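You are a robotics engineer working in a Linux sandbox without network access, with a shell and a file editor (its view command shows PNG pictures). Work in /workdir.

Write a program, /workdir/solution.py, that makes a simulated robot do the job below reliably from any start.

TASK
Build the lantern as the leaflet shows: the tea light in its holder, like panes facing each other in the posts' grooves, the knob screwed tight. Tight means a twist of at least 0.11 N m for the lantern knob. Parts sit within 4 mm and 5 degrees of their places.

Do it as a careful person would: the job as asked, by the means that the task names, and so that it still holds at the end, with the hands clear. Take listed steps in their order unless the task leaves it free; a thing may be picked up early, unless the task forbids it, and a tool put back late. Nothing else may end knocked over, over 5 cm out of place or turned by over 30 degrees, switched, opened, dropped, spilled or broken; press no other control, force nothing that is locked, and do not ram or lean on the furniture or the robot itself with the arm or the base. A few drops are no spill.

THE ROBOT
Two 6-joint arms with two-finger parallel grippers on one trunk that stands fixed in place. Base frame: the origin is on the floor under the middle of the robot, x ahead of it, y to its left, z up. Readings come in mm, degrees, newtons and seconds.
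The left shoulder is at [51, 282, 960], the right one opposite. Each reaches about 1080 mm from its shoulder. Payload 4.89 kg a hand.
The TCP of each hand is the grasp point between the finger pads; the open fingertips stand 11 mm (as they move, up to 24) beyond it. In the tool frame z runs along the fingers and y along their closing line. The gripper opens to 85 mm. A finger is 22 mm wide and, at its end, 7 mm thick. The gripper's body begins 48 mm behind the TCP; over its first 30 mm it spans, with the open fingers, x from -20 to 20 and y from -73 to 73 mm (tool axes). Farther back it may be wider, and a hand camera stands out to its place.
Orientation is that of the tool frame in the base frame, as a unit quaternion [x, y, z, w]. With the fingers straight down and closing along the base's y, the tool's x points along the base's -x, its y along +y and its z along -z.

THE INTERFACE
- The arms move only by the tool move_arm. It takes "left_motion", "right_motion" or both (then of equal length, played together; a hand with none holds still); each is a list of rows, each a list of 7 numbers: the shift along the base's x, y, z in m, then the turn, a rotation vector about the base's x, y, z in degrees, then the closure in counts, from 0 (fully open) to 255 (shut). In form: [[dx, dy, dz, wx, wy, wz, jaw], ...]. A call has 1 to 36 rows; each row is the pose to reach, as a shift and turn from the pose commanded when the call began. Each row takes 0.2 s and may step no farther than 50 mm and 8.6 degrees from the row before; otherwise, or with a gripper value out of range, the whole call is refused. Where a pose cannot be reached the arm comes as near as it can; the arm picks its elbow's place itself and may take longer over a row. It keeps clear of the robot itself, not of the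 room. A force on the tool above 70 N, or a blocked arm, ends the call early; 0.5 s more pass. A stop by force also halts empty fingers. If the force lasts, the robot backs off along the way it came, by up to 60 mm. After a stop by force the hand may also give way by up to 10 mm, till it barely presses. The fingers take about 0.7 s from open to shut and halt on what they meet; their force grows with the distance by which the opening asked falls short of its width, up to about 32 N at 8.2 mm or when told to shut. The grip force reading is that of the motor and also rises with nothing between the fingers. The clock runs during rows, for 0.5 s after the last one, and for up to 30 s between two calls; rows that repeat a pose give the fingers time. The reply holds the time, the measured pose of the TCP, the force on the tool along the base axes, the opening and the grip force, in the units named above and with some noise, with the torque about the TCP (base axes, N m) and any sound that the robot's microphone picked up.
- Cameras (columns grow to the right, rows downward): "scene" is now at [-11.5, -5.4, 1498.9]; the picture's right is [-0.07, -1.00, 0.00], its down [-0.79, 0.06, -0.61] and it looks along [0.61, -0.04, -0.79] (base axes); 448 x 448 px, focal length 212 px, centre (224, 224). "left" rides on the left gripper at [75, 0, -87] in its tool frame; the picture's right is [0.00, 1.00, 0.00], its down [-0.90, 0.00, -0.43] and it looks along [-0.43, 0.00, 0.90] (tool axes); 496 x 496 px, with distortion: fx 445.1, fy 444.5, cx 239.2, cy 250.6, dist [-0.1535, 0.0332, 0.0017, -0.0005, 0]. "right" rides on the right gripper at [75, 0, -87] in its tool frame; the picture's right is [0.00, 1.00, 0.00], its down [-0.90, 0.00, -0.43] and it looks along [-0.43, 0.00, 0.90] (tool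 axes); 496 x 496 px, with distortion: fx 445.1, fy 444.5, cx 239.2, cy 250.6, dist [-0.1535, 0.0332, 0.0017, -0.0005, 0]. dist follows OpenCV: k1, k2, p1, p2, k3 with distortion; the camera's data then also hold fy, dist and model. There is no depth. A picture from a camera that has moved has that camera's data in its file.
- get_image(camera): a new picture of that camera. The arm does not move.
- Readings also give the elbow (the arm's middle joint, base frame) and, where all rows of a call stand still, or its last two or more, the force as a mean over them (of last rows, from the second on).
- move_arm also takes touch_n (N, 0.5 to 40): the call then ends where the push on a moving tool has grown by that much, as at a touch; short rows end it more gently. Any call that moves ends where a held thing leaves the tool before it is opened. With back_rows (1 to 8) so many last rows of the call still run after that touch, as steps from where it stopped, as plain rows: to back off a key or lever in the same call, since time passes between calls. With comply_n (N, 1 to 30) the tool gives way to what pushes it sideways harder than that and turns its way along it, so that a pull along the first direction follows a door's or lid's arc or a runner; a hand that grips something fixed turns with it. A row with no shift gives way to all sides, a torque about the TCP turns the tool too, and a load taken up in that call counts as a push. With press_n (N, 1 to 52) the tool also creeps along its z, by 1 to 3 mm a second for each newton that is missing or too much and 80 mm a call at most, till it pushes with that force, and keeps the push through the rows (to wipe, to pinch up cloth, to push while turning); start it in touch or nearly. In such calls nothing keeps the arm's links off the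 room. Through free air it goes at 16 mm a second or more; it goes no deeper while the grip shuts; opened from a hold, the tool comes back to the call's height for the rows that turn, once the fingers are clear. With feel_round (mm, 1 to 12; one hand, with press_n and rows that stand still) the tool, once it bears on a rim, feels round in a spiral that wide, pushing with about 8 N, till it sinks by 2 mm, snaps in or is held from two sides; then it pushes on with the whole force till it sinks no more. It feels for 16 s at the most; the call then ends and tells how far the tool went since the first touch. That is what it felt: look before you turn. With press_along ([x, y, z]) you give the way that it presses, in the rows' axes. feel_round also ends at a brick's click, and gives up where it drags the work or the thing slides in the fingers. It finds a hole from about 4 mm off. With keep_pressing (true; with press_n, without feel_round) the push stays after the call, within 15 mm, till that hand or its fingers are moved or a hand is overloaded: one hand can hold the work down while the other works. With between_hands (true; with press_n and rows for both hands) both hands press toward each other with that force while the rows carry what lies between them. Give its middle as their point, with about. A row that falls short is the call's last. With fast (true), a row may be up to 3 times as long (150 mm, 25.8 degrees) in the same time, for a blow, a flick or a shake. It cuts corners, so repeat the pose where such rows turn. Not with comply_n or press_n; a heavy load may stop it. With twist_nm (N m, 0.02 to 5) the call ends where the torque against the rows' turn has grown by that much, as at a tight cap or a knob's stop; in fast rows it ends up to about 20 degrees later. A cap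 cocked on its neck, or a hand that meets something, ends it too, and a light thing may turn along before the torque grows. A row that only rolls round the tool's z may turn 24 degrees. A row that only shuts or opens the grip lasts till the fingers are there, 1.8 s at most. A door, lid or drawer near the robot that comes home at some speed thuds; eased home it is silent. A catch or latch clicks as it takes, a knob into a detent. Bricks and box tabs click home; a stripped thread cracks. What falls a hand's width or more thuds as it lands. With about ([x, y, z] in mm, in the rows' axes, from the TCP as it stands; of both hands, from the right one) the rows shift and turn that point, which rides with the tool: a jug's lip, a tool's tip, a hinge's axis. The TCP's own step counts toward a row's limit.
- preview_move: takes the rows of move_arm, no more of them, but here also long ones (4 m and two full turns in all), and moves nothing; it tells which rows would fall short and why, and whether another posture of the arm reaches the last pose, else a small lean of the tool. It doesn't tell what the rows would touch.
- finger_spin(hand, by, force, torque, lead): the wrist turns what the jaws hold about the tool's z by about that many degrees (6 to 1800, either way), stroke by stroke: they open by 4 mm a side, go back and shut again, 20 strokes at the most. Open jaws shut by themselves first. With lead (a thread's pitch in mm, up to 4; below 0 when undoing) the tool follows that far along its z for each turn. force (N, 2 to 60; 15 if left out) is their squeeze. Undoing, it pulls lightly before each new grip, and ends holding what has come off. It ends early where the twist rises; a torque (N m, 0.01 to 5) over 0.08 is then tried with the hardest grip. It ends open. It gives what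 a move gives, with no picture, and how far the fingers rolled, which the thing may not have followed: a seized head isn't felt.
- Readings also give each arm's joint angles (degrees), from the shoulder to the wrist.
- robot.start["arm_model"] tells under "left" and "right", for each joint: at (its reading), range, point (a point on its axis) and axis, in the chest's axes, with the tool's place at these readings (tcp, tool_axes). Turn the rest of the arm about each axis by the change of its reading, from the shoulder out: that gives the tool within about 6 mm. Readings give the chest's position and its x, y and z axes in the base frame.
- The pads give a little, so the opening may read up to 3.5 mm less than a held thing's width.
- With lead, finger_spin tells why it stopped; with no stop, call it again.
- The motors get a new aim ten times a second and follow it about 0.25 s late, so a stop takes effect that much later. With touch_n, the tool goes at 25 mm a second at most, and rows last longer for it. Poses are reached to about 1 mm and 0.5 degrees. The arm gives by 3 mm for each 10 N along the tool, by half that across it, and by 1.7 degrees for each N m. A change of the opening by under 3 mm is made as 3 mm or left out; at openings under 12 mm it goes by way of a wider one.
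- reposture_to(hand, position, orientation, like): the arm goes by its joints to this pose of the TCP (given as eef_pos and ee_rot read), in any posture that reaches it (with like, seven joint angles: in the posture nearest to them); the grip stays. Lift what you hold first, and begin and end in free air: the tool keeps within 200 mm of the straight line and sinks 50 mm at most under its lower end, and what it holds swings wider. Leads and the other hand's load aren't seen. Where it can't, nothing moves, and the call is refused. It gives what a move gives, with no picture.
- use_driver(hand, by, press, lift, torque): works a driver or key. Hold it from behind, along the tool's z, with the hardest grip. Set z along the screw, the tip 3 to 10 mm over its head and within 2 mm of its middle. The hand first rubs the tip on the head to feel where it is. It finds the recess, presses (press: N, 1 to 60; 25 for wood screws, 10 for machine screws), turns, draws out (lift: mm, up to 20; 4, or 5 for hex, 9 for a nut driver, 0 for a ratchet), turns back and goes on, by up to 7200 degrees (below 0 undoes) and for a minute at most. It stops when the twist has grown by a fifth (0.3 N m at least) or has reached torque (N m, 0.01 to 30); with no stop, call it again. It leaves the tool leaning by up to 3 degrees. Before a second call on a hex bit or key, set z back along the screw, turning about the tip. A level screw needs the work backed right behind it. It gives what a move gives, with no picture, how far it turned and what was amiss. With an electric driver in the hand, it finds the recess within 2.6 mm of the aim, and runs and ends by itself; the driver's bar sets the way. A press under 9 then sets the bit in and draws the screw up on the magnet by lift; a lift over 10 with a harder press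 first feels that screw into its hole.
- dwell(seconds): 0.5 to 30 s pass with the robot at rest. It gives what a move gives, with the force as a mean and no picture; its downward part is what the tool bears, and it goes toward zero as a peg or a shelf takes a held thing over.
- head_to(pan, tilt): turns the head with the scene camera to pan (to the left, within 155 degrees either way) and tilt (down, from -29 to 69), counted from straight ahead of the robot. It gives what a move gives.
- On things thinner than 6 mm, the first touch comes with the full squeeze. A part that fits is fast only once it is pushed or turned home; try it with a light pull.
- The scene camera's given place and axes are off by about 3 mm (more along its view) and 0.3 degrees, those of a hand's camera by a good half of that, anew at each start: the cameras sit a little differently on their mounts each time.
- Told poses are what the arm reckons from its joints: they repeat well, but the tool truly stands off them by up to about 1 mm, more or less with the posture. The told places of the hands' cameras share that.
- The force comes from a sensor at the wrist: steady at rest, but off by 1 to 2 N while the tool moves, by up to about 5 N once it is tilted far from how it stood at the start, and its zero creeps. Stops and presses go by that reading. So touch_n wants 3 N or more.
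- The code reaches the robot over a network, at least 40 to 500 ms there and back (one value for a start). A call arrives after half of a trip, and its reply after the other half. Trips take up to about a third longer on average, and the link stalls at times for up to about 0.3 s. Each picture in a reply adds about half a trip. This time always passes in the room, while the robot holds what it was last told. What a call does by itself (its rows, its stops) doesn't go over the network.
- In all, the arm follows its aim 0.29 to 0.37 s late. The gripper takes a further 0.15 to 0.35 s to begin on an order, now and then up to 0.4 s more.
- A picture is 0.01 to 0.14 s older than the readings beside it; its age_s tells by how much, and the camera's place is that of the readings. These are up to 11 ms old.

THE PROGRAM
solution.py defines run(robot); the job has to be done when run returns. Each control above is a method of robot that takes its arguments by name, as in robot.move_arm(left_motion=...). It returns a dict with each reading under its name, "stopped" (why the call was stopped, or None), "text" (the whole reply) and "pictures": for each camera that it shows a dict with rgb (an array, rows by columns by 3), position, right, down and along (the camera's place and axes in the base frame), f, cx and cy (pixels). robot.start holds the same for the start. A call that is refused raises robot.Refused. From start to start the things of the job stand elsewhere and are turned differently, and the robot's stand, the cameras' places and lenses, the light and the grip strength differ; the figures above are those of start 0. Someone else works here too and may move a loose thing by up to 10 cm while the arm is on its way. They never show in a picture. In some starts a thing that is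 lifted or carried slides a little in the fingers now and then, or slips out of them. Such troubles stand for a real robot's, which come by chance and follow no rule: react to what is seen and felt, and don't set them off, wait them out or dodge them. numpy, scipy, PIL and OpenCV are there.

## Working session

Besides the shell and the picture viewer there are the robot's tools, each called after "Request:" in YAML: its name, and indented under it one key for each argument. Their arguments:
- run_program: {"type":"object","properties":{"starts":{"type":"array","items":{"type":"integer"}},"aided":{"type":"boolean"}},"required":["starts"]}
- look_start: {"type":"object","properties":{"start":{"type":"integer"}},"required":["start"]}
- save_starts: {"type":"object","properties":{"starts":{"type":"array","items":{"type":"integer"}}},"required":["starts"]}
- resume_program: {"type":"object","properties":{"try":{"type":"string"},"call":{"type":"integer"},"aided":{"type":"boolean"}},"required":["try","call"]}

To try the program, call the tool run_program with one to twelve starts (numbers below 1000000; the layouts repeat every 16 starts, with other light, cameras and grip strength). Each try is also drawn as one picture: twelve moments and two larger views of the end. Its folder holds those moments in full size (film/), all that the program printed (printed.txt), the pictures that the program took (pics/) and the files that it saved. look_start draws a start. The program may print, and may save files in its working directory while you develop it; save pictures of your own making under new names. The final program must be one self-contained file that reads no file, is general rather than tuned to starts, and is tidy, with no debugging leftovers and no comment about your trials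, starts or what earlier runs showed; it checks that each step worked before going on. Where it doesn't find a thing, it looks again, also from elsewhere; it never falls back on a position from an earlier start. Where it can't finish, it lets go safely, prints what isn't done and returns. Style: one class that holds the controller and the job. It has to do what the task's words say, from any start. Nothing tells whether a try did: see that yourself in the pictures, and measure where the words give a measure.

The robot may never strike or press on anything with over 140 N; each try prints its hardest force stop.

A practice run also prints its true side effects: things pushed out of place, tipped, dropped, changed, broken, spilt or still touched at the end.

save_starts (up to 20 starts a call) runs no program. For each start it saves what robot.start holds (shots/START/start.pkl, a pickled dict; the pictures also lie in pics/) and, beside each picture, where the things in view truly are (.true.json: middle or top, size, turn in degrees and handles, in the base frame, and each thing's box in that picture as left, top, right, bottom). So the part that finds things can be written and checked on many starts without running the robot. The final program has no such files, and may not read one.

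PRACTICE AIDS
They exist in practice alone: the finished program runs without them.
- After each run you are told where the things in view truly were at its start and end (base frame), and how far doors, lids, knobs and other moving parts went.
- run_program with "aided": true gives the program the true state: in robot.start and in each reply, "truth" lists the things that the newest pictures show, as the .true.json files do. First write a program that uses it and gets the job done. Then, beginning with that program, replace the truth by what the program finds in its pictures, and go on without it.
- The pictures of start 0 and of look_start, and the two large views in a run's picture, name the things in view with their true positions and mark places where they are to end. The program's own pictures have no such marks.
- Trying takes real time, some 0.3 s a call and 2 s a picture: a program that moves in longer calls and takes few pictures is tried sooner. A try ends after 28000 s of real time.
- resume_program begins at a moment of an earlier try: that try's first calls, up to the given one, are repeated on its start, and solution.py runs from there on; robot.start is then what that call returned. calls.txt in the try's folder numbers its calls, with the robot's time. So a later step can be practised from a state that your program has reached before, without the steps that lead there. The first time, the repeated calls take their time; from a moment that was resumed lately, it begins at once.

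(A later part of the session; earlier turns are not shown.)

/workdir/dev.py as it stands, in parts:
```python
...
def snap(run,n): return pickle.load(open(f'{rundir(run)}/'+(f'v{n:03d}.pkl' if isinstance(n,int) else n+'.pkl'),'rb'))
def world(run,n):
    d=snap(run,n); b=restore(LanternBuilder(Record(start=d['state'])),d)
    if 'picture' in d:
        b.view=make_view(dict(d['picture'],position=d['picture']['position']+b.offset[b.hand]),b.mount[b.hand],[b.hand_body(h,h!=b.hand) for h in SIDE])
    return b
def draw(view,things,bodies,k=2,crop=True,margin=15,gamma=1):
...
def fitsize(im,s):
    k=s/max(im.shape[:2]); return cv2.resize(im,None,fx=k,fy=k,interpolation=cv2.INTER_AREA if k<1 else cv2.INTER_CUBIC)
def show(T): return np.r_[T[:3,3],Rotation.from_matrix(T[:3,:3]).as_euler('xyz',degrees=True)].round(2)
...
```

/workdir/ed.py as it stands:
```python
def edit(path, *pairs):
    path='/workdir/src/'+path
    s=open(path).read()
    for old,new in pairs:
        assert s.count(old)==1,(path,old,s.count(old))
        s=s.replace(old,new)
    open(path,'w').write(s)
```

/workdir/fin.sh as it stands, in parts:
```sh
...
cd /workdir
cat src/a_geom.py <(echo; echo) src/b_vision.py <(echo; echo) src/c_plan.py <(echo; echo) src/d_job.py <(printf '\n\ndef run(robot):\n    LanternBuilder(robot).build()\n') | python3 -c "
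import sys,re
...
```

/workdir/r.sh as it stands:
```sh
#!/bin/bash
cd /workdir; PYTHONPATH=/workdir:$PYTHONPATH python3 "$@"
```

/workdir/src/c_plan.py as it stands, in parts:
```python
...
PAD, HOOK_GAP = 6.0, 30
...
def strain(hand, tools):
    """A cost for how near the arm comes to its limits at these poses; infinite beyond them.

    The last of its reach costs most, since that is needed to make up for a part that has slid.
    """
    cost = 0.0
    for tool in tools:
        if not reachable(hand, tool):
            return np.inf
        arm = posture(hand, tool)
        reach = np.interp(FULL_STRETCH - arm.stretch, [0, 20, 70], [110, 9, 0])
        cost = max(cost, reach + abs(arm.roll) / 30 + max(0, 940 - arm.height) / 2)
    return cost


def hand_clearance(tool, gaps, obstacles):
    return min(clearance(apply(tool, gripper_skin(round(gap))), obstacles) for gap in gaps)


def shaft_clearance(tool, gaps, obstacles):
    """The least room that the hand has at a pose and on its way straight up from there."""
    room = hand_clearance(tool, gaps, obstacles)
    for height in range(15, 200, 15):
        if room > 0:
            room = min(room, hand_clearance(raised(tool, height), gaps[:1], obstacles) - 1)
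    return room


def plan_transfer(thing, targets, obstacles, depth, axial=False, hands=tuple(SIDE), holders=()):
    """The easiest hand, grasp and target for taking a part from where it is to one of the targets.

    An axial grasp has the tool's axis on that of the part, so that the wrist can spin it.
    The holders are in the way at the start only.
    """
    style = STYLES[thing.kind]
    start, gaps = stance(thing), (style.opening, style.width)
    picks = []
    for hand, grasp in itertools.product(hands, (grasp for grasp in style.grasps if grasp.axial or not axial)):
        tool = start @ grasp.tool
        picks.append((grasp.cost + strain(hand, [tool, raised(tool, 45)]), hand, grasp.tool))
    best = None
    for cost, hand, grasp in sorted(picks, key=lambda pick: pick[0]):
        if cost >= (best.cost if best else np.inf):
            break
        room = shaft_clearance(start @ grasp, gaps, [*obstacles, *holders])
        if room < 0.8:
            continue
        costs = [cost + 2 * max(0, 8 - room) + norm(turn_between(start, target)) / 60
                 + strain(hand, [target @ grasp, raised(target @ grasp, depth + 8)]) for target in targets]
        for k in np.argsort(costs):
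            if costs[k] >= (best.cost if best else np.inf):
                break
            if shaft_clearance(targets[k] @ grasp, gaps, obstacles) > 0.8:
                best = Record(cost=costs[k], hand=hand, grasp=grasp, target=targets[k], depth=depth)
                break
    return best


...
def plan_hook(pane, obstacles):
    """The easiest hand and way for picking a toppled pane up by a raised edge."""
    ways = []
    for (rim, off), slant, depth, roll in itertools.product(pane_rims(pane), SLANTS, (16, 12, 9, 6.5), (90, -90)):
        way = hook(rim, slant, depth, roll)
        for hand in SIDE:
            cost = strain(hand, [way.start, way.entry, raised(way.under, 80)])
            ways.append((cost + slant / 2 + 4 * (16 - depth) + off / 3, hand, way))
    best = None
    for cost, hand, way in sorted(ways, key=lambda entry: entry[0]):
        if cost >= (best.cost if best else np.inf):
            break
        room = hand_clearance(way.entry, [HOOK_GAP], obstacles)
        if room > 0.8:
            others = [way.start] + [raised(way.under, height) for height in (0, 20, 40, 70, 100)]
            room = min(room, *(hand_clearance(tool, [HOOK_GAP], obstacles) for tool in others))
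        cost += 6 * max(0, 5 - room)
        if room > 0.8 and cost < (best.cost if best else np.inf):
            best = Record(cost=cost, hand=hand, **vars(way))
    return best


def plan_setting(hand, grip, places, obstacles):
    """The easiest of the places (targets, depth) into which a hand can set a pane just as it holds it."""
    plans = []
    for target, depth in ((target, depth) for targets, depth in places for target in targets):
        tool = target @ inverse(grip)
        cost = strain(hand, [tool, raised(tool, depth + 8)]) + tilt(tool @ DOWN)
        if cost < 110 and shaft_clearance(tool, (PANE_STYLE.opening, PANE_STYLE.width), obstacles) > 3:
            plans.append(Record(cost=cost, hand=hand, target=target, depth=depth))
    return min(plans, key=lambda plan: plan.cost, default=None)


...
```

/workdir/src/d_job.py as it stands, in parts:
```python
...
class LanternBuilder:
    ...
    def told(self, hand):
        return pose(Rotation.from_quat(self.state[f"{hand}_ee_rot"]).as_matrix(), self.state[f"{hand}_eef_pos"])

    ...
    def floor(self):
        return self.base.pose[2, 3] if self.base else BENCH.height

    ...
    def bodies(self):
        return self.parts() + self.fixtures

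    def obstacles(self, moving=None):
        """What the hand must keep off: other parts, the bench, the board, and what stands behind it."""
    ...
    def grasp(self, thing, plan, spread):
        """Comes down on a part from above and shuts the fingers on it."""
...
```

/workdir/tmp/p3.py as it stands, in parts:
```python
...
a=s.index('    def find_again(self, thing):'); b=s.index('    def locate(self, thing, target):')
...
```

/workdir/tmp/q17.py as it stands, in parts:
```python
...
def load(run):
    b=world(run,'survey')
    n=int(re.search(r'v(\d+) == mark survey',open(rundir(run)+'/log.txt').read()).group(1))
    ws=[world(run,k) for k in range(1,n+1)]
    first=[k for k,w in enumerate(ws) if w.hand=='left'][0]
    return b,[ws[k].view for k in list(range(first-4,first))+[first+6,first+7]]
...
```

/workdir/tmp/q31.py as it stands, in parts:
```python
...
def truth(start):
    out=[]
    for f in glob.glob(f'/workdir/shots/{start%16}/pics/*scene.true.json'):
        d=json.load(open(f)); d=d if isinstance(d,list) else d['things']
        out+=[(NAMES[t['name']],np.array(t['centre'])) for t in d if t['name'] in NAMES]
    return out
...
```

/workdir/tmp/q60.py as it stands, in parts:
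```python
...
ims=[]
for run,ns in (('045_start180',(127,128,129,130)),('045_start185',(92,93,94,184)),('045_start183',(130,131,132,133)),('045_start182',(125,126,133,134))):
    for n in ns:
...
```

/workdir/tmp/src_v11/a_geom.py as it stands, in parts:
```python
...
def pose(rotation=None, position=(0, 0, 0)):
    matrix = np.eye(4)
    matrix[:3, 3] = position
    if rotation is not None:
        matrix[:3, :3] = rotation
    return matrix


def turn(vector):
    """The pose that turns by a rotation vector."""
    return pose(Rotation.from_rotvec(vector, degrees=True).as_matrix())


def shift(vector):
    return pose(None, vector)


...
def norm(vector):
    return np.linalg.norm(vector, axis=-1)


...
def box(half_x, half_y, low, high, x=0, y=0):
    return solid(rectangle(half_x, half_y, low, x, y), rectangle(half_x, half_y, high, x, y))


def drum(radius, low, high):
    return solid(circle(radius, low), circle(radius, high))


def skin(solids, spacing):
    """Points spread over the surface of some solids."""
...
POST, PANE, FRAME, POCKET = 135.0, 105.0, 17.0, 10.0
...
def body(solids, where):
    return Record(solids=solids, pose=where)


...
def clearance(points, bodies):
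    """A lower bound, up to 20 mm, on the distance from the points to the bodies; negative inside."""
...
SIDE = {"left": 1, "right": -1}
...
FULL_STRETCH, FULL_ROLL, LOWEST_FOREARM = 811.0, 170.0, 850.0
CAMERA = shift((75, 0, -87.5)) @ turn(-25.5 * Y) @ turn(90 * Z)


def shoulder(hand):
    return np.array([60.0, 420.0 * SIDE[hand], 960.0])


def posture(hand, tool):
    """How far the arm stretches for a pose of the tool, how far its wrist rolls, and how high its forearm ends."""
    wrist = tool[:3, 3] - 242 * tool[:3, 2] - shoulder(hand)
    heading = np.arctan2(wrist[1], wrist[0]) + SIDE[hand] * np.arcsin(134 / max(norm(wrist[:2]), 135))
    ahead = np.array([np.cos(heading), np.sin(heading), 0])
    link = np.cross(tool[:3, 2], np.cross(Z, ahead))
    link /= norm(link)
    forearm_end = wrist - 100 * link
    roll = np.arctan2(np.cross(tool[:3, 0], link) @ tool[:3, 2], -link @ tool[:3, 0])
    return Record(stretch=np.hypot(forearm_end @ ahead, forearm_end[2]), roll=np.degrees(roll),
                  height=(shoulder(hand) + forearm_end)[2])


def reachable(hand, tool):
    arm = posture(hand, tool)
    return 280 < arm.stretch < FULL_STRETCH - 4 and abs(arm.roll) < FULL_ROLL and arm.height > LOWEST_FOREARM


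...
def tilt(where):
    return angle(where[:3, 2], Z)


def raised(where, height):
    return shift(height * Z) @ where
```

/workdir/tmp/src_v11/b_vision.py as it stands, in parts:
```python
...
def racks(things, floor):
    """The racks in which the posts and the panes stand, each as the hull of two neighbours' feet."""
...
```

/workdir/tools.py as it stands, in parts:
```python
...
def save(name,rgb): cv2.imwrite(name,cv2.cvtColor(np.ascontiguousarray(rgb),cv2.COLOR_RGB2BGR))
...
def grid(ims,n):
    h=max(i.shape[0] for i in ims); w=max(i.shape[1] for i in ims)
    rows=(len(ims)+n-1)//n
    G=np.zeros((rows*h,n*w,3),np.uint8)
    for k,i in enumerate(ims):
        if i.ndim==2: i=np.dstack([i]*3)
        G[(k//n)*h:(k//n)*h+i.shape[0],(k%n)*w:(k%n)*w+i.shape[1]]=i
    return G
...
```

View /workdir/tmp/a.png

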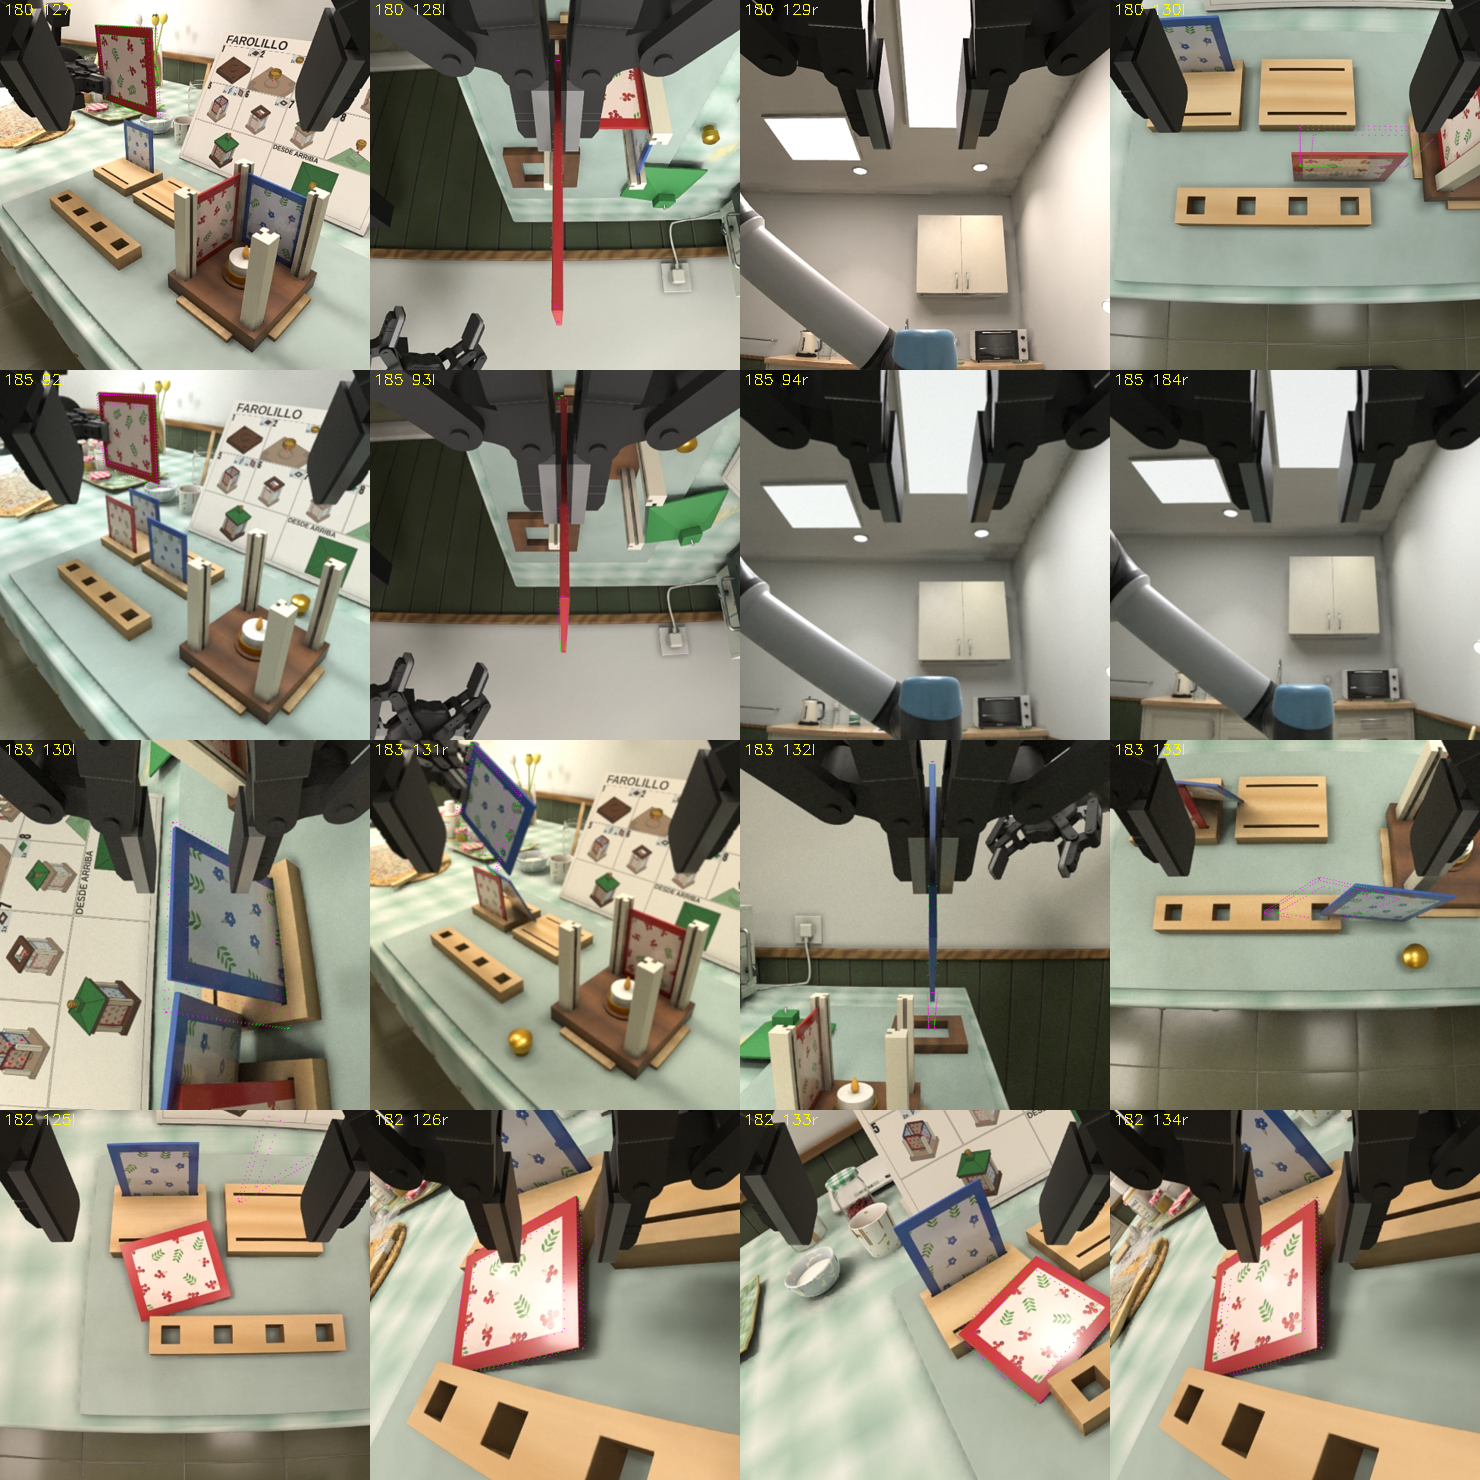

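```bash
cd /workdir && cat > tmp/q61.py <<'EOF'
from dev import *
d=snap('045_start182','mishap397'); st=d['state']; b=world('045_start182','mishap397')
am=st.get('arm_model')
if am is None: am=pickle.load(open(glob.glob('/workdir/shots/*/start.pkl')[0],'rb'))['arm_model']
print(am['right'])
print(st['right_joint angles'], st['right_elbow'], st['right_eef_pos'], st['chest position'])
js=am['right']['joints'] if 'joints' in am['right'] else None
tool=b.told('right'); hand='right'
wrist = tool[:3, 3] - 242 * tool[:3, 2] - shoulder(hand)
heading = np.arctan2(wrist[1], wrist[0]) + SIDE[hand] * np.arcsin(134 / max(norm(wrist[:2]), 135))
ahead = np.array([np.cos(heading), np.sin(heading), 0])
link = np.cross(tool[:3, 2], np.cross(Z, ahead)); link/=norm(link)
fe=wrist-100*link
print('wrist',wrist+shoulder(hand),'fe',fe+shoulder(hand),'in plane',shoulder(hand)+ahead*(fe@ahead)+Z*fe[2], posture(hand,tool))
for t in b.kit: print(t.kind,t.placed,show(t.pose))
EOF
./r.sh tmp/q61.py; ls runs/045_start182/film
```

```text
{'at': [8.62, 7.2, 0.0, 91.42, 98.66, 90.01, 8.66], 'range': [[-170.0, 170.0], [-95.0, 112.0], [0.0, 0.0], [2.0, 164.0], [-66.0, 273.0], [-170.0, 170.0], [-175.0, 175.0]], 'point': [[60.0, -420.0, 0.0], [39.3, -283.6, 0.0], [39.3, -283.6, 0.0], [111.6, -405.1, 421.7], [494.8, -347.0, 362.9], [475.8, -221.4, 362.9], [574.7, -206.5, 263.0]], 'axis': [[0.0, 0.0, 1.0], [-0.1499, 0.9887, 0.0], [0.0, 0.0, 0.0], [-0.1499, 0.9887, 0.0], [0.1499, -0.9887, 0.0], [-0.9887, -0.1499, -0.0008], [0.0008, -0.0001, -1.0]], 'slides': [False, False, False, False, False, False, False], 'tcp': [574.8, -206.5, 120.9], 'tool_axes': [[-1.0, 0.0007, -0.0008], [0.0007, 1.0, -0.0001], [0.0008, -0.0001, -1.0]]}
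[18.7, 61.4, 0.0, 59.1, 139.9, 47.3, 6.0] [410.9, -294.1, 1164.1] [783.0, 139.7, 830.8] [-0.0, -0.1, 959.9]
wrist [779.09 -34.67 998.56] fe [689.87 -64.93 965.03] in plane [ 732.9  -191.83  965.03] namespace(stretch=np.float64(710.5514534509635), roll=np.float64(6.038306977258779), height=np.float64(965.0323988728231))
frame False [ 707.04 -355.16  769.32   -1.15    0.39   -0.27]
roof False [ 950.74 -422.37  769.86    1.51   11.94    7.79]
holder True [ 780.2  -100.93  793.38    0.05   -0.09   -0.08]
light True [ 779.85 -100.55  796.29   -0.45   -0.2    -0.69]
knob False [ 977.41 -247.31  758.93   -0.21    0.31   -0.  ]
red pane False [ 794.18  166.88  786.     95.73   14.49 -165.52]
red pane True [ 780.64 -150.65  793.04   -0.05   -0.02 -179.95]
blue pane True [ 831.43 -100.23  793.07    0.18    0.02  -90.06]
blue pane False [876.3  234.66 769.24   0.9    0.    89.79]
post True [ 830.36 -150.13  775.43   -0.04   -0.01   89.24]
post True [831.01 -49.95 775.49   0.01   0.14 179.35]
post True [ 730.03 -150.46  775.72   -0.09   -0.1    -1.02]
post True [729.9  -50.59 775.67   0.19   0.01 -90.03]
00_0s.png
01_46s.png
02_75s.png
03_125s.png
04_190s.png
05_238s.png
06_342s.png
07_423s.png
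08_595s.png
09_824s.png
10_916s.png
11_1081s.png
```

```bash
cd /workdir && cat t5.py; cat > tmp/q62.py <<'EOF'
from dev import *
ims=[]
for run,ns in (('045_start181',(149,150)),('045_start178',(113,114,115,117)),('045_start185',(185,186)),('045_start179',(100,103)),('045_start180',(162,165))):
    for n in ns:
        b=world(run,n)
        im=fitsize(draw(b.view,[],b.bodies(),k=2,crop=False),330)
        cv2.putText(im,run[-3:]+' '+str(n)+b.hand[0],(3,14),0,.5,(255,255,0),1); ims.append(im)
save('tmp/a.png',grid(ims,4))
EOF
./r.sh tmp/q62.py
```

```text
from dev import *
import sys
N={'frame':'lantern top frame','roof':'lantern roof','holder':'tea light holder','light':'battery tea light','knob':'lantern knob','post':'lantern post','red pane':'berry pane','blue pane':'blue flower pane'}
def from_truth(s):
    T=truth(s); b=LanternBuilder(Record(start=load(s))); b.surveyed=True
    c=[t for t in T if t['name']=='lantern base'][0]['centre']; b.base=part('base',shift([c[0],c[1],769]))
    for k,n in N.items():
        for t in T:
            if t['name']==n: b.kit.append(part(k,shift([*t['centre'][:2],round(t['centre'][2]-t['size'][2]/2)])@turn(t['yaw']*Z)))
    [setattr(t,'home',t.pose) for t in b.kit]; b.fixtures=[body([box(77, 40, 0, 22), box(40, 77, 0, 22)], b.base.pose)]+racks(b.kit,769)
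    return b
if __name__=='__main__':
  import dev
  for s in sys.argv[1:]:
    if '=' in s:
        k,v=s.split('='); setattr(dev,k,float(v)); continue
    s=int(s); b=from_truth(s); out=[]
    if 'knob' in b.missing(): b.kit.append(part('knob',shift(b.base.pose[:3,3]+(150,0,0))))
    if b.missing(): print(s,'missing',b.missing())
    def carry(thing,plan):
        st=max(posture(plan.hand,w).stretch for w in (stance(thing)@plan.grasp,raised(stance(thing)@plan.grasp,45),plan.target@plan.grasp,raised(plan.target@plan.grasp,plan.depth+8)))
        out.append(f"{thing.kind[:4]}{'*' if plan.target[2,3]<770 else ''}:{plan.hand[0]}{round(tilt(turn(180*X)@plan.target@plan.grasp))}({plan.cost:.0f},{st:.0f})")
        thing.home=thing.pose; thing.pose=plan.target
    b.carry=carry; t=time.time()
    for step in ('set_holder','set_light','set_posts','set_panes','set_frame','set_roof','set_knob'):
        try: getattr(b,step)()
        except RuntimeError as e: out.append(step+'?'+str(e))
    k=b.the('knob'); p=plan_transfer(k,[stance(k)],b.obstacles(k),0,axial=True); out.append(f'spin {p.hand[0]} {posture(p.hand,k.pose@p.grasp).stretch:.0f} {posture(p.hand,raised(k.pose@p.grasp,45)).stretch:.0f}' if p else 'NOSPIN')
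    print(s,round(time.time()-t),' '.join(out))
```

View /workdir/tmp/a.png

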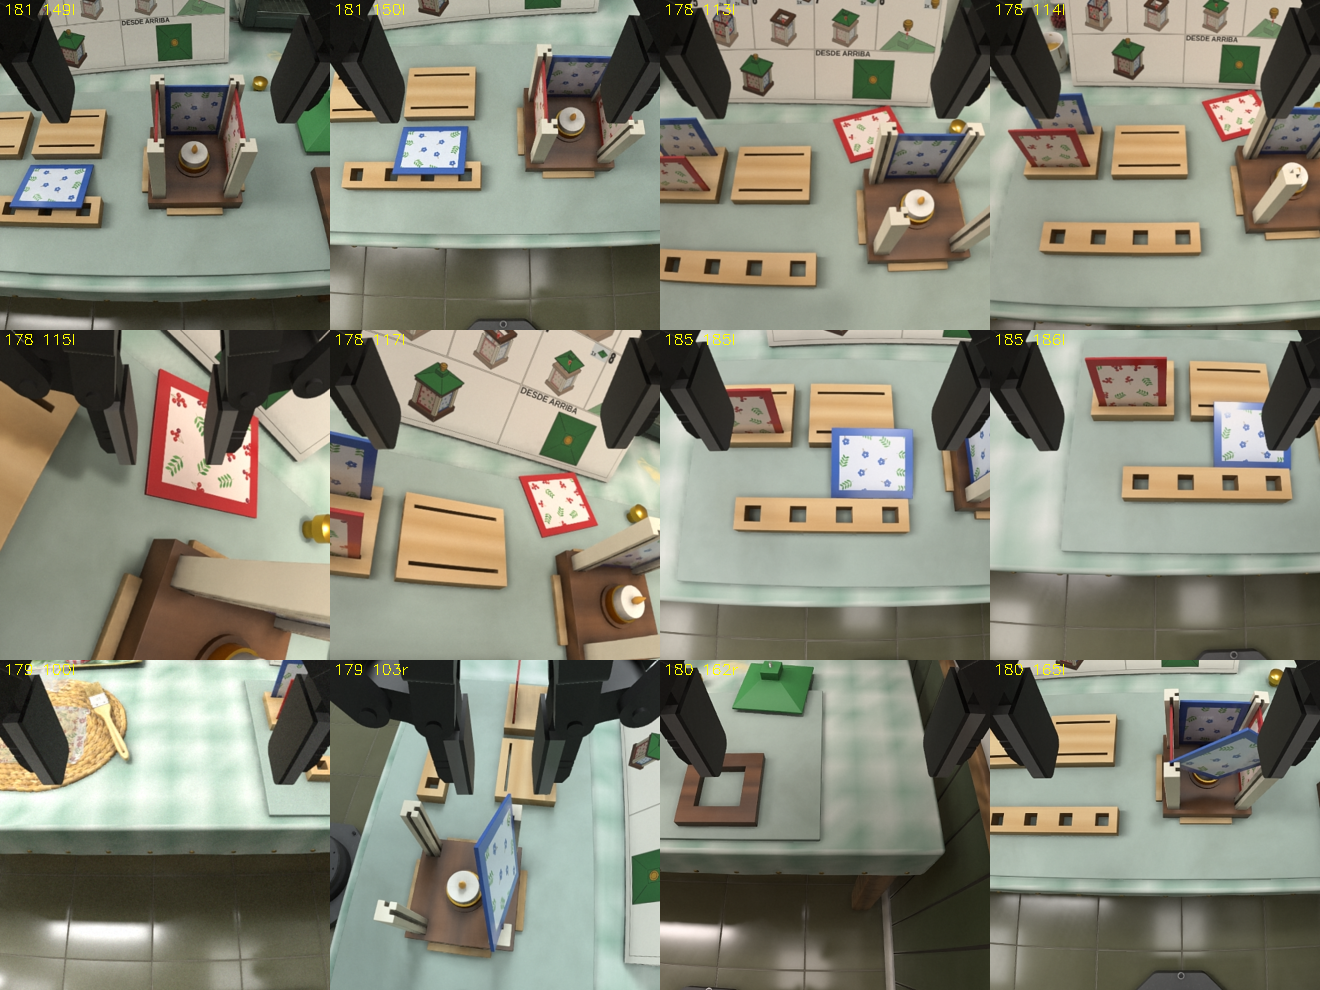

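```bash
cd /workdir && sed -n '/c281 v97 hooked/,/c451 v156 RESULT/p' runs/045_start185/log.txt | cut -c1-175 | grep -v "== mark"; ./r.sh t5.py 0 16 17 18 19 20 21 22 23 24 25 26 27 28 2>&1 | tail -20 > tmp/t5_before.txt; ls shots | tr '\n' ' '
```

```text
[572] c281 v97 hooked gap 2.8 [2.7, 0.3, 0.4]
[581] c286 v99 grip 0.89 [-0.47  1.02 -3.62  0.    0.95 -0.01] off [ 0.12 -0.36  0.19] at [ 1.51 -0.34 54.04 -0.08 -1.35  0.05]
[584] c289 v101 grip 0.86 [-0.31 -0.13 -0.12 -0.1  -0.39 -0.06] off [-0.01 -0.2   0.16] at [-0.34  1.04 33.63 -0.02  0.01  0.1 ]
[592] c293 v101 tap from [ 0.36  0.28 26.06] to [ 0.36  0.08 19.06] [0.2, 0.1, 0.6]
[592] c295 v103 grip 0.82 [ 0.32 -0.04  0.09  0.11 -0.5  -0.01] off [-0.   -0.05  0.05] at [-0.55 -0.11 18.81  0.1   0.19  0.11]
[598] c298 v103 tap from [ 0.01 -0.25 25.71] to [-0.39 -0.25 18.61] [-0.1, 0.3, 0.5]
[598] c300 v105 grip 0.86 [-0.16  0.02 -0.17 -0.    0.02  0.04] off [ 0.    0.02 -0.02] at [-0.35  0.35 18.77  0.1   0.17  0.07]
[606] c305 v105 tap from [ 0.95 -0.45 25.77] to [ 1.4   0.01 18.91] [-0.3, 0.7, 0.8]
[606] c307 v107 grip 0.82 [ 0.12 -0.14  0.17  0.06  0.28  0.03] off [-0.   -0.11  0.1 ] at [ 0.51 -1.16 18.95  0.08 -0.19  0.04]
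[615] c312 v107 tap from [-0.04  0.84 26.46] to [ 0.56  0.43 18.99] [-0.2, 0.2, 0.8]
[615] c314 v109 grip 0.84 [-0.47  0.04 -0.14 -0.15 -0.28 -0.02] off [ 0.    0.08 -0.07] at [-0.45 -0.87 18.93 -0.08 -0.24  0.06]
[626] c320 v109 tap from [-1.16 -0.23 26.48] to [-0.96 -0.03 18.98] [-0.4, 0.3, 1.1]
[626] c322 v111 grip 0.84 [ 0.28  0.11  0.    0.06 -0.27  0.04] off [ 0.    0.06 -0.06] at [-0.18  0.94 18.81 -0.43  0.44 -0.47]
[633] c326 v111 tap from [-0.11 -0.69 26.06] to [ 0.29 -0.59 18.76] [-0.1, 0.1, 0.7]
[633] c328 v113 grip 0.84 [ 0.12  0.08 -0.32  0.12  0.02 -0.02] off [ 0.    0.05 -0.04] at [-0.38 -0.16 19.04  0.1   0.02  0.04]
[642] c333 v113 tap from [ 1.56  0.31 26.44] to [ 2.01  0.58 17.75] [0.1, 0.5, 1.1]
[642] c335 v115 grip 0.84 [ 0.29  0.06  0.18  0.03  0.18 -0.01] off [-0.   -0.02  0.02] at [ 1.16 -2.01 17.66  0.05 -0.4   0.05]
[651] c340 v115 tap from [ 0.81  1.82 26.19] to [ 1.21  1.72 18.79] [-0.4, 0.6, 0.5]
[651] c342 v117 grip 0.83 [-0.15 -0.2   0.04 -0.15 -0.09 -0.02] off [-0.   -0.03  0.02] at [ 1.39 -1.25 18.74  0.06  0.33  0.07]
[659] c346 v117 tap from [-1.25  1.91 26.34] to [-0.99  1.66 19.11] [-0.5, 0.0, 1.1]
[659] c348 v119 grip 0.84 [-0.    0.22  0.17  0.07 -0.12  0.  ] off [-0.   -0.05  0.05] at [ 1.38  0.9  18.93  0.05  0.05  0.06]
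[666] c351 v119 tap from [-2.15  0.14 25.96] to [-1.8   0.08 18.93] [-0.2, 0.2, 1.4]
[666] c353 v121 grip 0.87 [-0.1  -0.14 -0.21  0.02  0.22  0.01] off [ 0.    0.07 -0.06] at [ 0.45  1.97 19.17  0.07 -0.17  0.05]
[674] c358 v121 tap from [-0.82 -1.7  25.8 ] to [-0.61 -1.91 19.14] [-0.5, 0.7, 1.1]
[674] c360 v123 grip 0.86 [-0.19  0.09  0.21  0.07  0.23 -0.01] off [-0.   -0.06  0.05] at [-1.75  0.65 19.07  0.07 -0.32  0.06]
[681] c363 v123 tap from [ 0.53 -1.78 25.67] to [ 0.83 -1.78 18.67] [-0.2, 0.7, 1.0]
[681] c365 v125 grip 0.84 [ 0.18 -0.1  -0.26  0.12 -0.05  0.  ] off [ 0.    0.09 -0.08] at [-1.59 -0.54 18.83  0.34  0.21  0.06]
[683] c366 v125 MISHAP RuntimeError: the red pane would not go in 2.8 [778.3, 126.3, 906.2]
[692] c372 v127 grip 0.87 [-0.03  0.03 -0.15 -0.41  0.62  0.04] off [-0.27  0.18  0.  ] at [ 1.33 -1.01 50.12 -0.63 -0.82  0.03]
[695] c375 v129 grip 0.88 [-0.3  -0.03  0.35 -0.13 -0.28 -0.  ] off [-0.06 -0.02  0.05] at [-0.01  0.07 33.59 -0.28 -0.05  0.02]
[700] c377 v129 tap from [-0.17 -0.01 25.49] to [ 0.03 -0.32 18.53] [-0.2, 0.4, 0.8]
[700] c379 v131 grip 0.86 [ 0.1  -0.2   0.1  -0.13 -0.17 -0.02] off [-0.   -0.11  0.1 ] at [-0.64 -0.05 18.46 -0.41  0.28  0.05]
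[708] c383 v131 tap from [ 0.32  0.2  26.11] to [ 0.42  0.2  19.01] [-0.4, 0.2, 1.0]
[708] c385 v133 grip 0.85 [-0.28  0.29  0.29  0.01  0.03  0.02] off [-0.   -0.03  0.02] at [-0.05 -0.7  18.76  0.09 -0.4   0.02]
[716] c389 v133 tap from [ 0.8   0.12 25.36] to [ 1.    0.12 18.46] [-0.4, 0.5, 1.0]
[716] c391 v135 grip 0.81 [ 0.29 -0.22 -0.23  0.16 -0.21  0.04] off [ 0.    0.03 -0.02] at [ 0.07 -0.51 18.59  0.25  0.3  -0.01]
[725] c396 v135 tap from [-0.16  1.37 25.39] to [-0.26  1.06 18.23] [0.1, 0.5, 0.9]
[725] c398 v137 grip 0.82 [-0.05  0.2  -0.12 -0.08  0.13 -0.06] off [-0.   -0.01  0.01] at [ 1.24 -0.05 18.41 -0.31  0.33  0.05]
[733] c402 v137 tap from [-0.68  0.18 26.36] to [-0.48 -0.23 18.89] [-0.3, 0.6, 0.4]
[733] c404 v139 grip 0.87 [0.41 0.08 0.1  0.01 0.   0.05] off [-0.   -0.02  0.01] at [ 0.17  0.39 18.81  0.18 -0.16 -0.  ]
[742] c409 v139 tap from [-0.39 -1.02 26.08] to [-0.29 -1.33 18.81] [-0.2, 0.7, 0.5]
[742] c411 v141 grip 0.86 [-0.12 -0.17 -0.02 -0.06  0.14 -0.03] off [ 0.    0.03 -0.03] at [-1.17  0.38 18.86  0.12 -0.3   0.03]
[753] c416 v141 tap from [ 1.92 -0.34 26.06] to [ 2.71 -0.5   0.53] [0.0, 0.4, 0.7]
[753] c418 v143 grip 0.83 [-0.09  0.13 -0.28  0.23 -0.74  0.01] off [ 0.  0. -0.] at [-1.9  -2.42  0.51  0.03  0.77 -0.38]
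[757] c422 v145 placed red pane 0.85 [-1.47 -1.48  0.67  3.77  0.72 -0.62]
[757] c422 v145 plan red pane left 10 [ 785.66  151.06  868.57 -176.23    0.72   89.34] [731.95 -49.35 792.9    0.     0.    89.62]
[763] c425 v146 sight red pane 0.97 [ 0.88  0.38 -0.03 -0.6  -0.14  0.13]
[764] c427 v147 sight red pane 0.99 [ 0.22 -0.19 -0.01 -0.01 -0.07 -0.08]
[769] c430 v148 sight red pane 1.0 [ 0.08 -0.45  0.   -0.06 -0.02 -0.05]
[772] c432 v148 gap 2.8 24.0 [780.5, 149.8, 903.7]
[778] c436 v150 grip 0.9 [-0.04  0.99  1.16  0.    0.43  0.05] off [-1.07  0.21  0.21] at [  1.13   0.56 144.18   0.08  -0.35  -0.07]
[781] c439 v152 grip 0.86 [-0.04  0.02  0.29 -0.18 -0.09 -0.01] off [-0.13 -0.13  0.94] at [  0.11   0.15 129.94  -0.34   0.14  -0.06]
[798] c445 v152 tap from [ -0.06   0.05 120.63] to [-0.01  0.09  0.53] [-0.3, 1.0, 1.1]
[798] c447 v154 grip 0.89 [-0.66  0.21  0.34  0.05  0.18 -0.28] off [ 0.33  0.09 -0.23] at [-0.18 -0.44 -0.04  0.03 -0.2   0.21]
[802] c451 v156 placed red pane 0.83 [ 1.05 -0.12 -0.3  -0.28 -0.31 -0.35]
[802] c451 v156 RESULT ok red pane
0 1 10 11 12 13 14 15 2 3 4 5 6 7 8 9 
```

```bash
cd /workdir && cat > tmp/q63.py <<'EOF'
from dev import *
last=None
for n in range(20,208):
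    d=snap('045_start185',n); o=np.r_[d['offset']['left'],d['offset']['right']]
    if last is None or np.abs(o-last).max()>1.2: print(n,d['count'],d['hand'],o.round(1)); last=o
EOF
./r.sh tmp/q63.py; ./r.sh t5.py 0 1 2 3 4 5 6 7 8 9 10 11 12 13 14 15 > tmp/t5_before.txt 2>&1; cut -c1-330 tmp/t5_before.txt
```

```text
20 51 left [ 0.6  1.7 -0.9  0.   0.   0. ]
108 313 right [-0.5  0.4  0.1 -0.4 -0.6  0. ]
151 438 right [-2.1  0.9  0.3 -0.4 -0.6  0. ]
174 514 left [-2.   1.   0.3 -1.3 -1.4 -1.3]
206 638 right [-2.3  0.9 -1.1 -1.6 -1.2 -1.1]
0 25 hold:r0(9,727) ligh:r0(0,645) post:r0(4,728) post:r0(6,756) post:r0(1,685) post:l0(1,698) blue:r0(14,791) red :l0(10,768) red :l16(26,766) blue:l0(8,759) fram:r0(15,692) roof:r0(5,760) knob:r8(15,745) spin r 694 713
1 55 hold:r0(7,699) ligh:r0(0,703) post:r0(11,768) post:r8(19,777) post:r0(4,712) post:r0(5,739) blue:r16(29,788) blue:l32(61,785) red :l40(56,782) red *:l48(66,792) red :r16(37,788) fram:r0(15,741) roof:r0(6,772) knob:r8(16,781) spin r 748 766
2 22 hold:r0(7,686) ligh:r0(0,690) post:r8(12,737) post:r0(13,791) post:r0(1,723) post:l0(1,737) blue:r16(32,789) red :l8(19,774) red :l24(37,772) blue:l8(19,772) fram:r0(15,735) roof:r0(1,729) knob:r8(11,756) spin r 736 755
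3 34 hold:r0(11,657) ligh:r0(0,625) knob*:r0(0,731) post:r0(4,707) post:r0(4,723) post:r0(1,656) post:l0(1,728) blue:r0(9,763) red :l8(18,764) red :r16(26,773) blue:l0(14,790) fram:r0(15,670) roof:r0(9,780) knob:r0(6,681) spin r 675 695
4 15 hold:r0(7,647) ligh:l0(0,651) post:l0(5,737) post:l0(4,685) post:r0(4,715) post:l0(1,603) blue:l0(5,742) red :l0(5,679) red :l0(5,730) blue:l0(5,666) fram:r0(15,705) roof:r0(1,703) knob:r0(6,770) spin r 699 719
5 22 hold:r0(7,596) ligh:r0(13,600) post:r0(4,685) post:r0(4,722) post:r0(1,648) post:l0(1,660) blue:r0(6,752) red :l0(5,730) red :l0(14,790) blue:l0(5,724) fram:r0(15,651) roof:r0(1,645) knob:r0(12,721) spin r 652 674
6 21 hold:r0(7,686) ligh:r0(0,690) post:r8(12,737) post:r0(13,791) post:r0(1,723) post:l0(1,737) blue:r16(32,789) red :l8(19,774) red :l24(37,772) blue:l8(19,772) fram:r0(15,735) roof:r8(14,766) knob:r16(20,759) spin r 736 755
7 33 hold:l0(7,732) ligh:l0(3,735) knob*:l24(31,769) post:r0(20,785) post:l0(10,772) post:l0(5,737) post:l0(1,685) red :l16(30,787) blue:l0(8,760) blue:l8(19,774) red :l0(6,742) fram:r0(18,714) roof:r8(16,781) knob:l8(9,744) spin l 777 795
8 63 hold:r0(7,714) ligh:r0(0,718) knob*:r16(20,765) post:r8(18,774) post:r16(27,782) post:r0(5,737) post:r0(6,766) blue:r24(46,791) blue:l24(44,784) red :l24(40,791) red *:l40(54,790) red :r24(54,791) fram:r0(18,758) roof:r16(21,763) knob:r8(8,728) spin r 762 780
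9 34 hold:l0(10,676) ligh:r0(0,624) post:r0(4,718) post:r0(7,758) post:l0(2,691) post:l0(1,630) red :l0(10,768) blue:l0(8,759) blue:l0(5,704) red :l0(5,694) fram:r0(15,677) roof:r0(1,734) knob:r8(27,764) spin r 675 695
10 26 hold:r0(7,708) ligh:r0(0,711) post:r0(10,753) post:l8(17,760) post:l0(10,766) post:l0(5,710) red :l24(38,788) blue:l0(12,782) blue:l16(27,770) red :l0(10,768) fram:r0(18,758) roof:r0(2,749) knob:r16(28,774) spin r 756 774
11 21 hold:r0(7,641) ligh:r0(0,645) post:r0(4,728) post:r0(6,756) post:r0(1,685) post:l0(1,698) blue:r0(14,791) red :l0(10,768) red :l16(26,766) blue:l0(8,759) fram:r0(15,692) roof:r0(2,744) knob:r0(10,781) spin r 694 713
12 17 hold:r0(7,641) ligh:r0(0,645) post:r0(4,728) post:r0(6,756) post:r0(1,685) post:l0(1,698) blue:r0(14,791) red :l0(10,768) red :l16(26,766) blue:l0(8,759) fram:r0(15,692) roof:r0(1,686) knob:r0(8,781) spin r 694 713
13 26 hold:r0(7,732) ligh:l0(7,762) knob*:r16(20,764) post:r0(20,785) post:l0(10,772) post:l0(5,737) post:l0(1,685) red :l16(30,787) blue:l0(8,760) blue:l8(19,774) red :l0(6,742) fram:r0(18,714) roof:r8(18,790) knob:r0(9,783) spin l 777 795
14 21 hold:r0(7,641) ligh:r0(0,645) post:r0(4,728) post:r0(6,756) post:r0(1,685) post:l0(1,698) blue:r0(14,791) red :l0(10,768) red :l16(26,766) blue:l0(8,759) fram:r0(15,692) roof:r16(22,761) knob:r8(21,775) spin r 694 713
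15 21 hold:r0(7,641) ligh:r0(0,645) post:r0(4,728) post:r0(6,756) post:r0(1,685) post:l0(1,698) blue:r0(14,791) red :l0(10,768) red :l16(26,766) blue:l0(8,759) fram:r0(15,692) roof:r0(3,751) knob:r0(8,771) spin r 694 713
```

```bash
cd /workdir && python3 - <<'EOF'
from ed import edit
edit('a_geom.py',
 ('''    """How far the arm stretches for a pose of the tool, how far its wrist rolls, and how high its forearm ends."""''',
  '''    """How far the arm stretches for a pose of the tool, how far its wrist rolls, and where its forearm ends."""'''),
 ('''                  height=(shoulder(hand) + forearm_end)[2])
''','''                  end=shoulder(hand) + forearm_end, ahead=ahead)


def wrist_clearance(hand, tool, bodies):
    """The room round the housing that joins the wrist to the forearm."""
    arm = posture(hand, tool)
    outward = SIDE[hand] * np.cross(Z, arm.ahead)
    return clearance(np.vstack([HOUSING + arm.end + way * outward for way in (0, 70, 140)]), bodies)
'''),
 ("arm.height > LOWEST_FOREARM", "arm.end[2] > LOWEST_FOREARM"),
 ("CAMERA = shift((75, 0, -87.5)) @ turn(-25.5 * Y) @ turn(90 * Z)\n", "CAMERA = shift((75, 0, -87.5)) @ turn(-25.5 * Y) @ turn(90 * Z)\nHOUSING = skin([drum(55, -65, 65)], 14)\n"),
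)
edit('c_plan.py',
 ("max(0, 940 - arm.height) / 2", "max(0, 940 - arm.end[2]) / 2"),
 ('''def shaft_clearance(tool, gaps, obstacles):
    """The least room that the hand has at a pose and on its way straight up from there."""
    room = hand_clearance(tool, gaps, obstacles)
''','''def shaft_clearance(hand, tool, gaps, obstacles):
    """The least room that a hand and its wrist have at a pose and on the way straight up from there."""
    room = min(hand_clearance(tool, gaps, obstacles), wrist_clearance(hand, tool, obstacles))
'''),
 ('''        picks.append((grasp.cost + strain(hand, [tool, raised(tool, 45)]), hand, grasp.tool))
''','''        if tilt(tool @ CAMERA) > 90:
            picks.append((grasp.cost + strain(hand, [tool, raised(tool, 45)]), hand, grasp.tool))
'''),
 ("shaft_clearance(start @ grasp,", "shaft_clearance(hand, start @ grasp,"),
 ("shaft_clearance(targets[k] @ grasp,", "shaft_clearance(hand, targets[k] @ grasp,"),
 ("shaft_clearance(tool, (PANE", "shaft_clearance(hand, tool, (PANE"),
 ('''        room = hand_clearance(way.entry, [HOOK_GAP], obstacles)
''','''        room = min(hand_clearance(way.entry, [HOOK_GAP], obstacles), wrist_clearance(hand, way.entry, obstacles))
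'''),
 ('''    An axial grasp has the tool's axis on that of the part, so that the wrist can spin it.
''','''    The hand's camera has to look down. An axial grasp has the tool on the part's axis, for spinning it.
'''),
)
EOF
grep -n "\.height\b" src/*.py | grep -v "shape.height\|BENCH.height" ; ./r.sh t5.py 0 1 2 3 4 5 6 7 8 9 10 11 12 13 14 15 > tmp/t5_after.txt 2>&1; diff <(cut -d' ' -f1,3- tmp/t5_before.txt) <(cut -d' ' -f1,3- tmp/t5_after.txt); cut -d' ' -f1,2 tmp/t5_after.txt | tr '\n' ';'; cat tmp/q55.py
```

```text
src/a_geom.py:222:    lying = [turn(degrees * Y) @ shift(-SHAPES[kind].height / 2 * Z) for degrees in tilts]
12c12
< 11 hold:r0(7,641) ligh:r0(0,645) post:r0(4,728) post:r0(6,756) post:r0(1,685) post:l0(1,698) blue:r0(14,791) red :l0(10,768) red :l16(26,766) blue:l0(8,759) fram:r0(15,692) roof:r0(2,744) knob:r0(10,781) spin r 694 713
---
> 11 hold:r0(7,641) ligh:r0(0,645) post:r0(4,728) post:r0(6,756) post:r0(1,685) post:l0(1,698) blue:r0(14,791) red :l0(10,768) red :l16(26,766) blue:l0(8,759) fram:r0(15,692) roof:r0(2,744) knob:r8(17,768) spin r 694 713
0 26;1 54;2 23;3 39;4 15;5 23;6 23;7 34;8 66;9 38;10 26;11 24;12 18;13 29;14 23;15 21;from dev import *
cases=pickle.load(open('tmp/cases.pkl','rb'))
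for (run,n),(kind,where) in cases.items():
    b=world(run,n); s=world(run,'survey'); b.fixtures=s.fixtures[:1]+racks(s.kit,s.floor())
    lost=max((t for t in b.kit if t.kind==kind),key=lambda t:t.pose[2,3]); lost.pose=where
    vs=[world(run,k).view for k in range(n,n+3)]
    inv=where@shift(PANE*Z)@turn(180*Y)
    print(run,n,kind,'leaf',round(leafiness(vs,kind,where),1),round(leafiness(vs,kind,inv),1))
    for w in (where,inv):
        lost.pose=w; p=plan_hook(lost,b.obstacles(lost))
        if not p: break
        grip=inverse(p.shut)@w; t0=time.time()
        free=[sl for sl in [t.home for t in s.kit if 'pane' in t.kind] if all(norm(o.pose[:3,3]-sl[:3,3])>10 for o in b.kit)]
        places=[(b.pane_place(1),PANE_STYLE.depth),([x for sl in free for x in alike(sl,180)],RACK)]
        d=plan_setting(p.hand,grip,places,b.obstacles(lost))
        spot=np.minimum(b.base.pose[:3,3]+(-40,170,250),(700,150,np.inf))
        o=None if d else plan_handover(kind,p.hand,grip,spot,places,b.obstacles(lost))
        print('   ',p.hand,(inverse(grip)@shift(24*Z))[:3,3].round(),'direct',d and (round(d.cost),d.depth),'offer',o and (round(o.cost),o.tool[:3,2].round(2),(o.tool@grip@o.plan.grasp)[:3,2].round(2),o.plan.depth),round(time.time()-t0,1))
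```

```bash
cd /workdir && cat > tmp/q64.py <<'EOF'
from dev import *
b=world('045_start178',117); s=world('045_start178','survey'); b.fixtures=s.fixtures[:1]+racks(s.kit,s.floor())
pane=max((t for t in b.kit if t.kind=='red pane' and not t.placed),key=lambda t:t.pose[2,3])
x,y,f=b.base.pose[:3,3]
print(x,y,f)
for table in (-10,-9):
  for over in (20,35):
    for yaw in (0,20,45):
        pane.pose=shift((x-160+45-over,y+100,f+1.5))@turn(yaw*Z)@turn(90*X)@shift(-PANE/2*Z)
        obs=b.obstacles(pane); room=[box(600,900,-100,table),box(165,420,-100,0,x=5)]
        obs[-1]=body(room,shift((x,y,f)))
        t0=time.time(); p=plan_hook(pane,obs)
        print(table,over,yaw,p and (p.hand,round(p.cost),p.entry[:3,2].round(2),(inverse(pane.pose)@p.shut@shift(24*Z))[:3,3].round(1)),round(time.time()-t0,1))
import json
for s in range(16):
    T=truth(s); bd=[t for t in T if 'board' in t['name']][0]; ba=[t for t in T if 'lantern base' in t['name']][0]
    print(s,np.round(np.array(bd['centre'])-ba['centre']),bd['size'],bd['centre'][2],[ (t['name'],t['centre'][2],t['size'][2]) for t in T if t['name']=='lantern knob'])
EOF
./r.sh tmp/q64.py
```

```text
778.3009551552992 -100.13098275026516 768.5177515492154
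-10 20 0 None 3.0
-10 20 20 None 3.8
-10 20 45 None 3.7
-10 35 0 None 3.2
-10 35 20 None 4.0
-10 35 45 None 4.0
-9 20 0 None 2.9
-9 20 20 None 3.7
-9 20 45 None 3.8
-9 35 0 None 3.0
-9 35 20 None 3.7
-9 35 45 None 3.7
0 [ 5.  0. -8.] [840.0, 330.0, 31.0] 775.0 [('lantern knob', 783.0, 28.0)]
1 [ 5.  0. -8.] [840.0, 330.0, 31.0] 775.0 [('lantern knob', 783.0, 28.0)]
2 [ 5.  0. -8.] [840.0, 330.0, 31.0] 775.0 [('lantern knob', 783.0, 28.0)]
3 [ 5.  0. -8.] [840.0, 330.0, 31.0] 775.0 [('lantern knob', 783.0, 28.0)]
4 [ 5.  0. -8.] [840.0, 330.0, 31.0] 775.0 [('lantern knob', 774.0, 28.0)]
5 [ 5.  0. -8.] [840.0, 330.0, 31.0] 775.0 [('lantern knob', 774.0, 28.0)]
6 [ 5.  0. -8.] [840.0, 330.0, 31.0] 775.0 [('lantern knob', 774.0, 28.0)]Traceback (most recent call last):
  File "/workdir/tmp/q64.py", line 16, in <module>
    T=truth(s); bd=[t for t in T if 'board' in t['name']][0]; ba=[t for t in T if 'lantern base' in t['name']][0]
                   ~~~~~~~~~~~~~~~~~~~~~~~~~~~~~~~~~~~~~~^^^
IndexError: list index out of range
```

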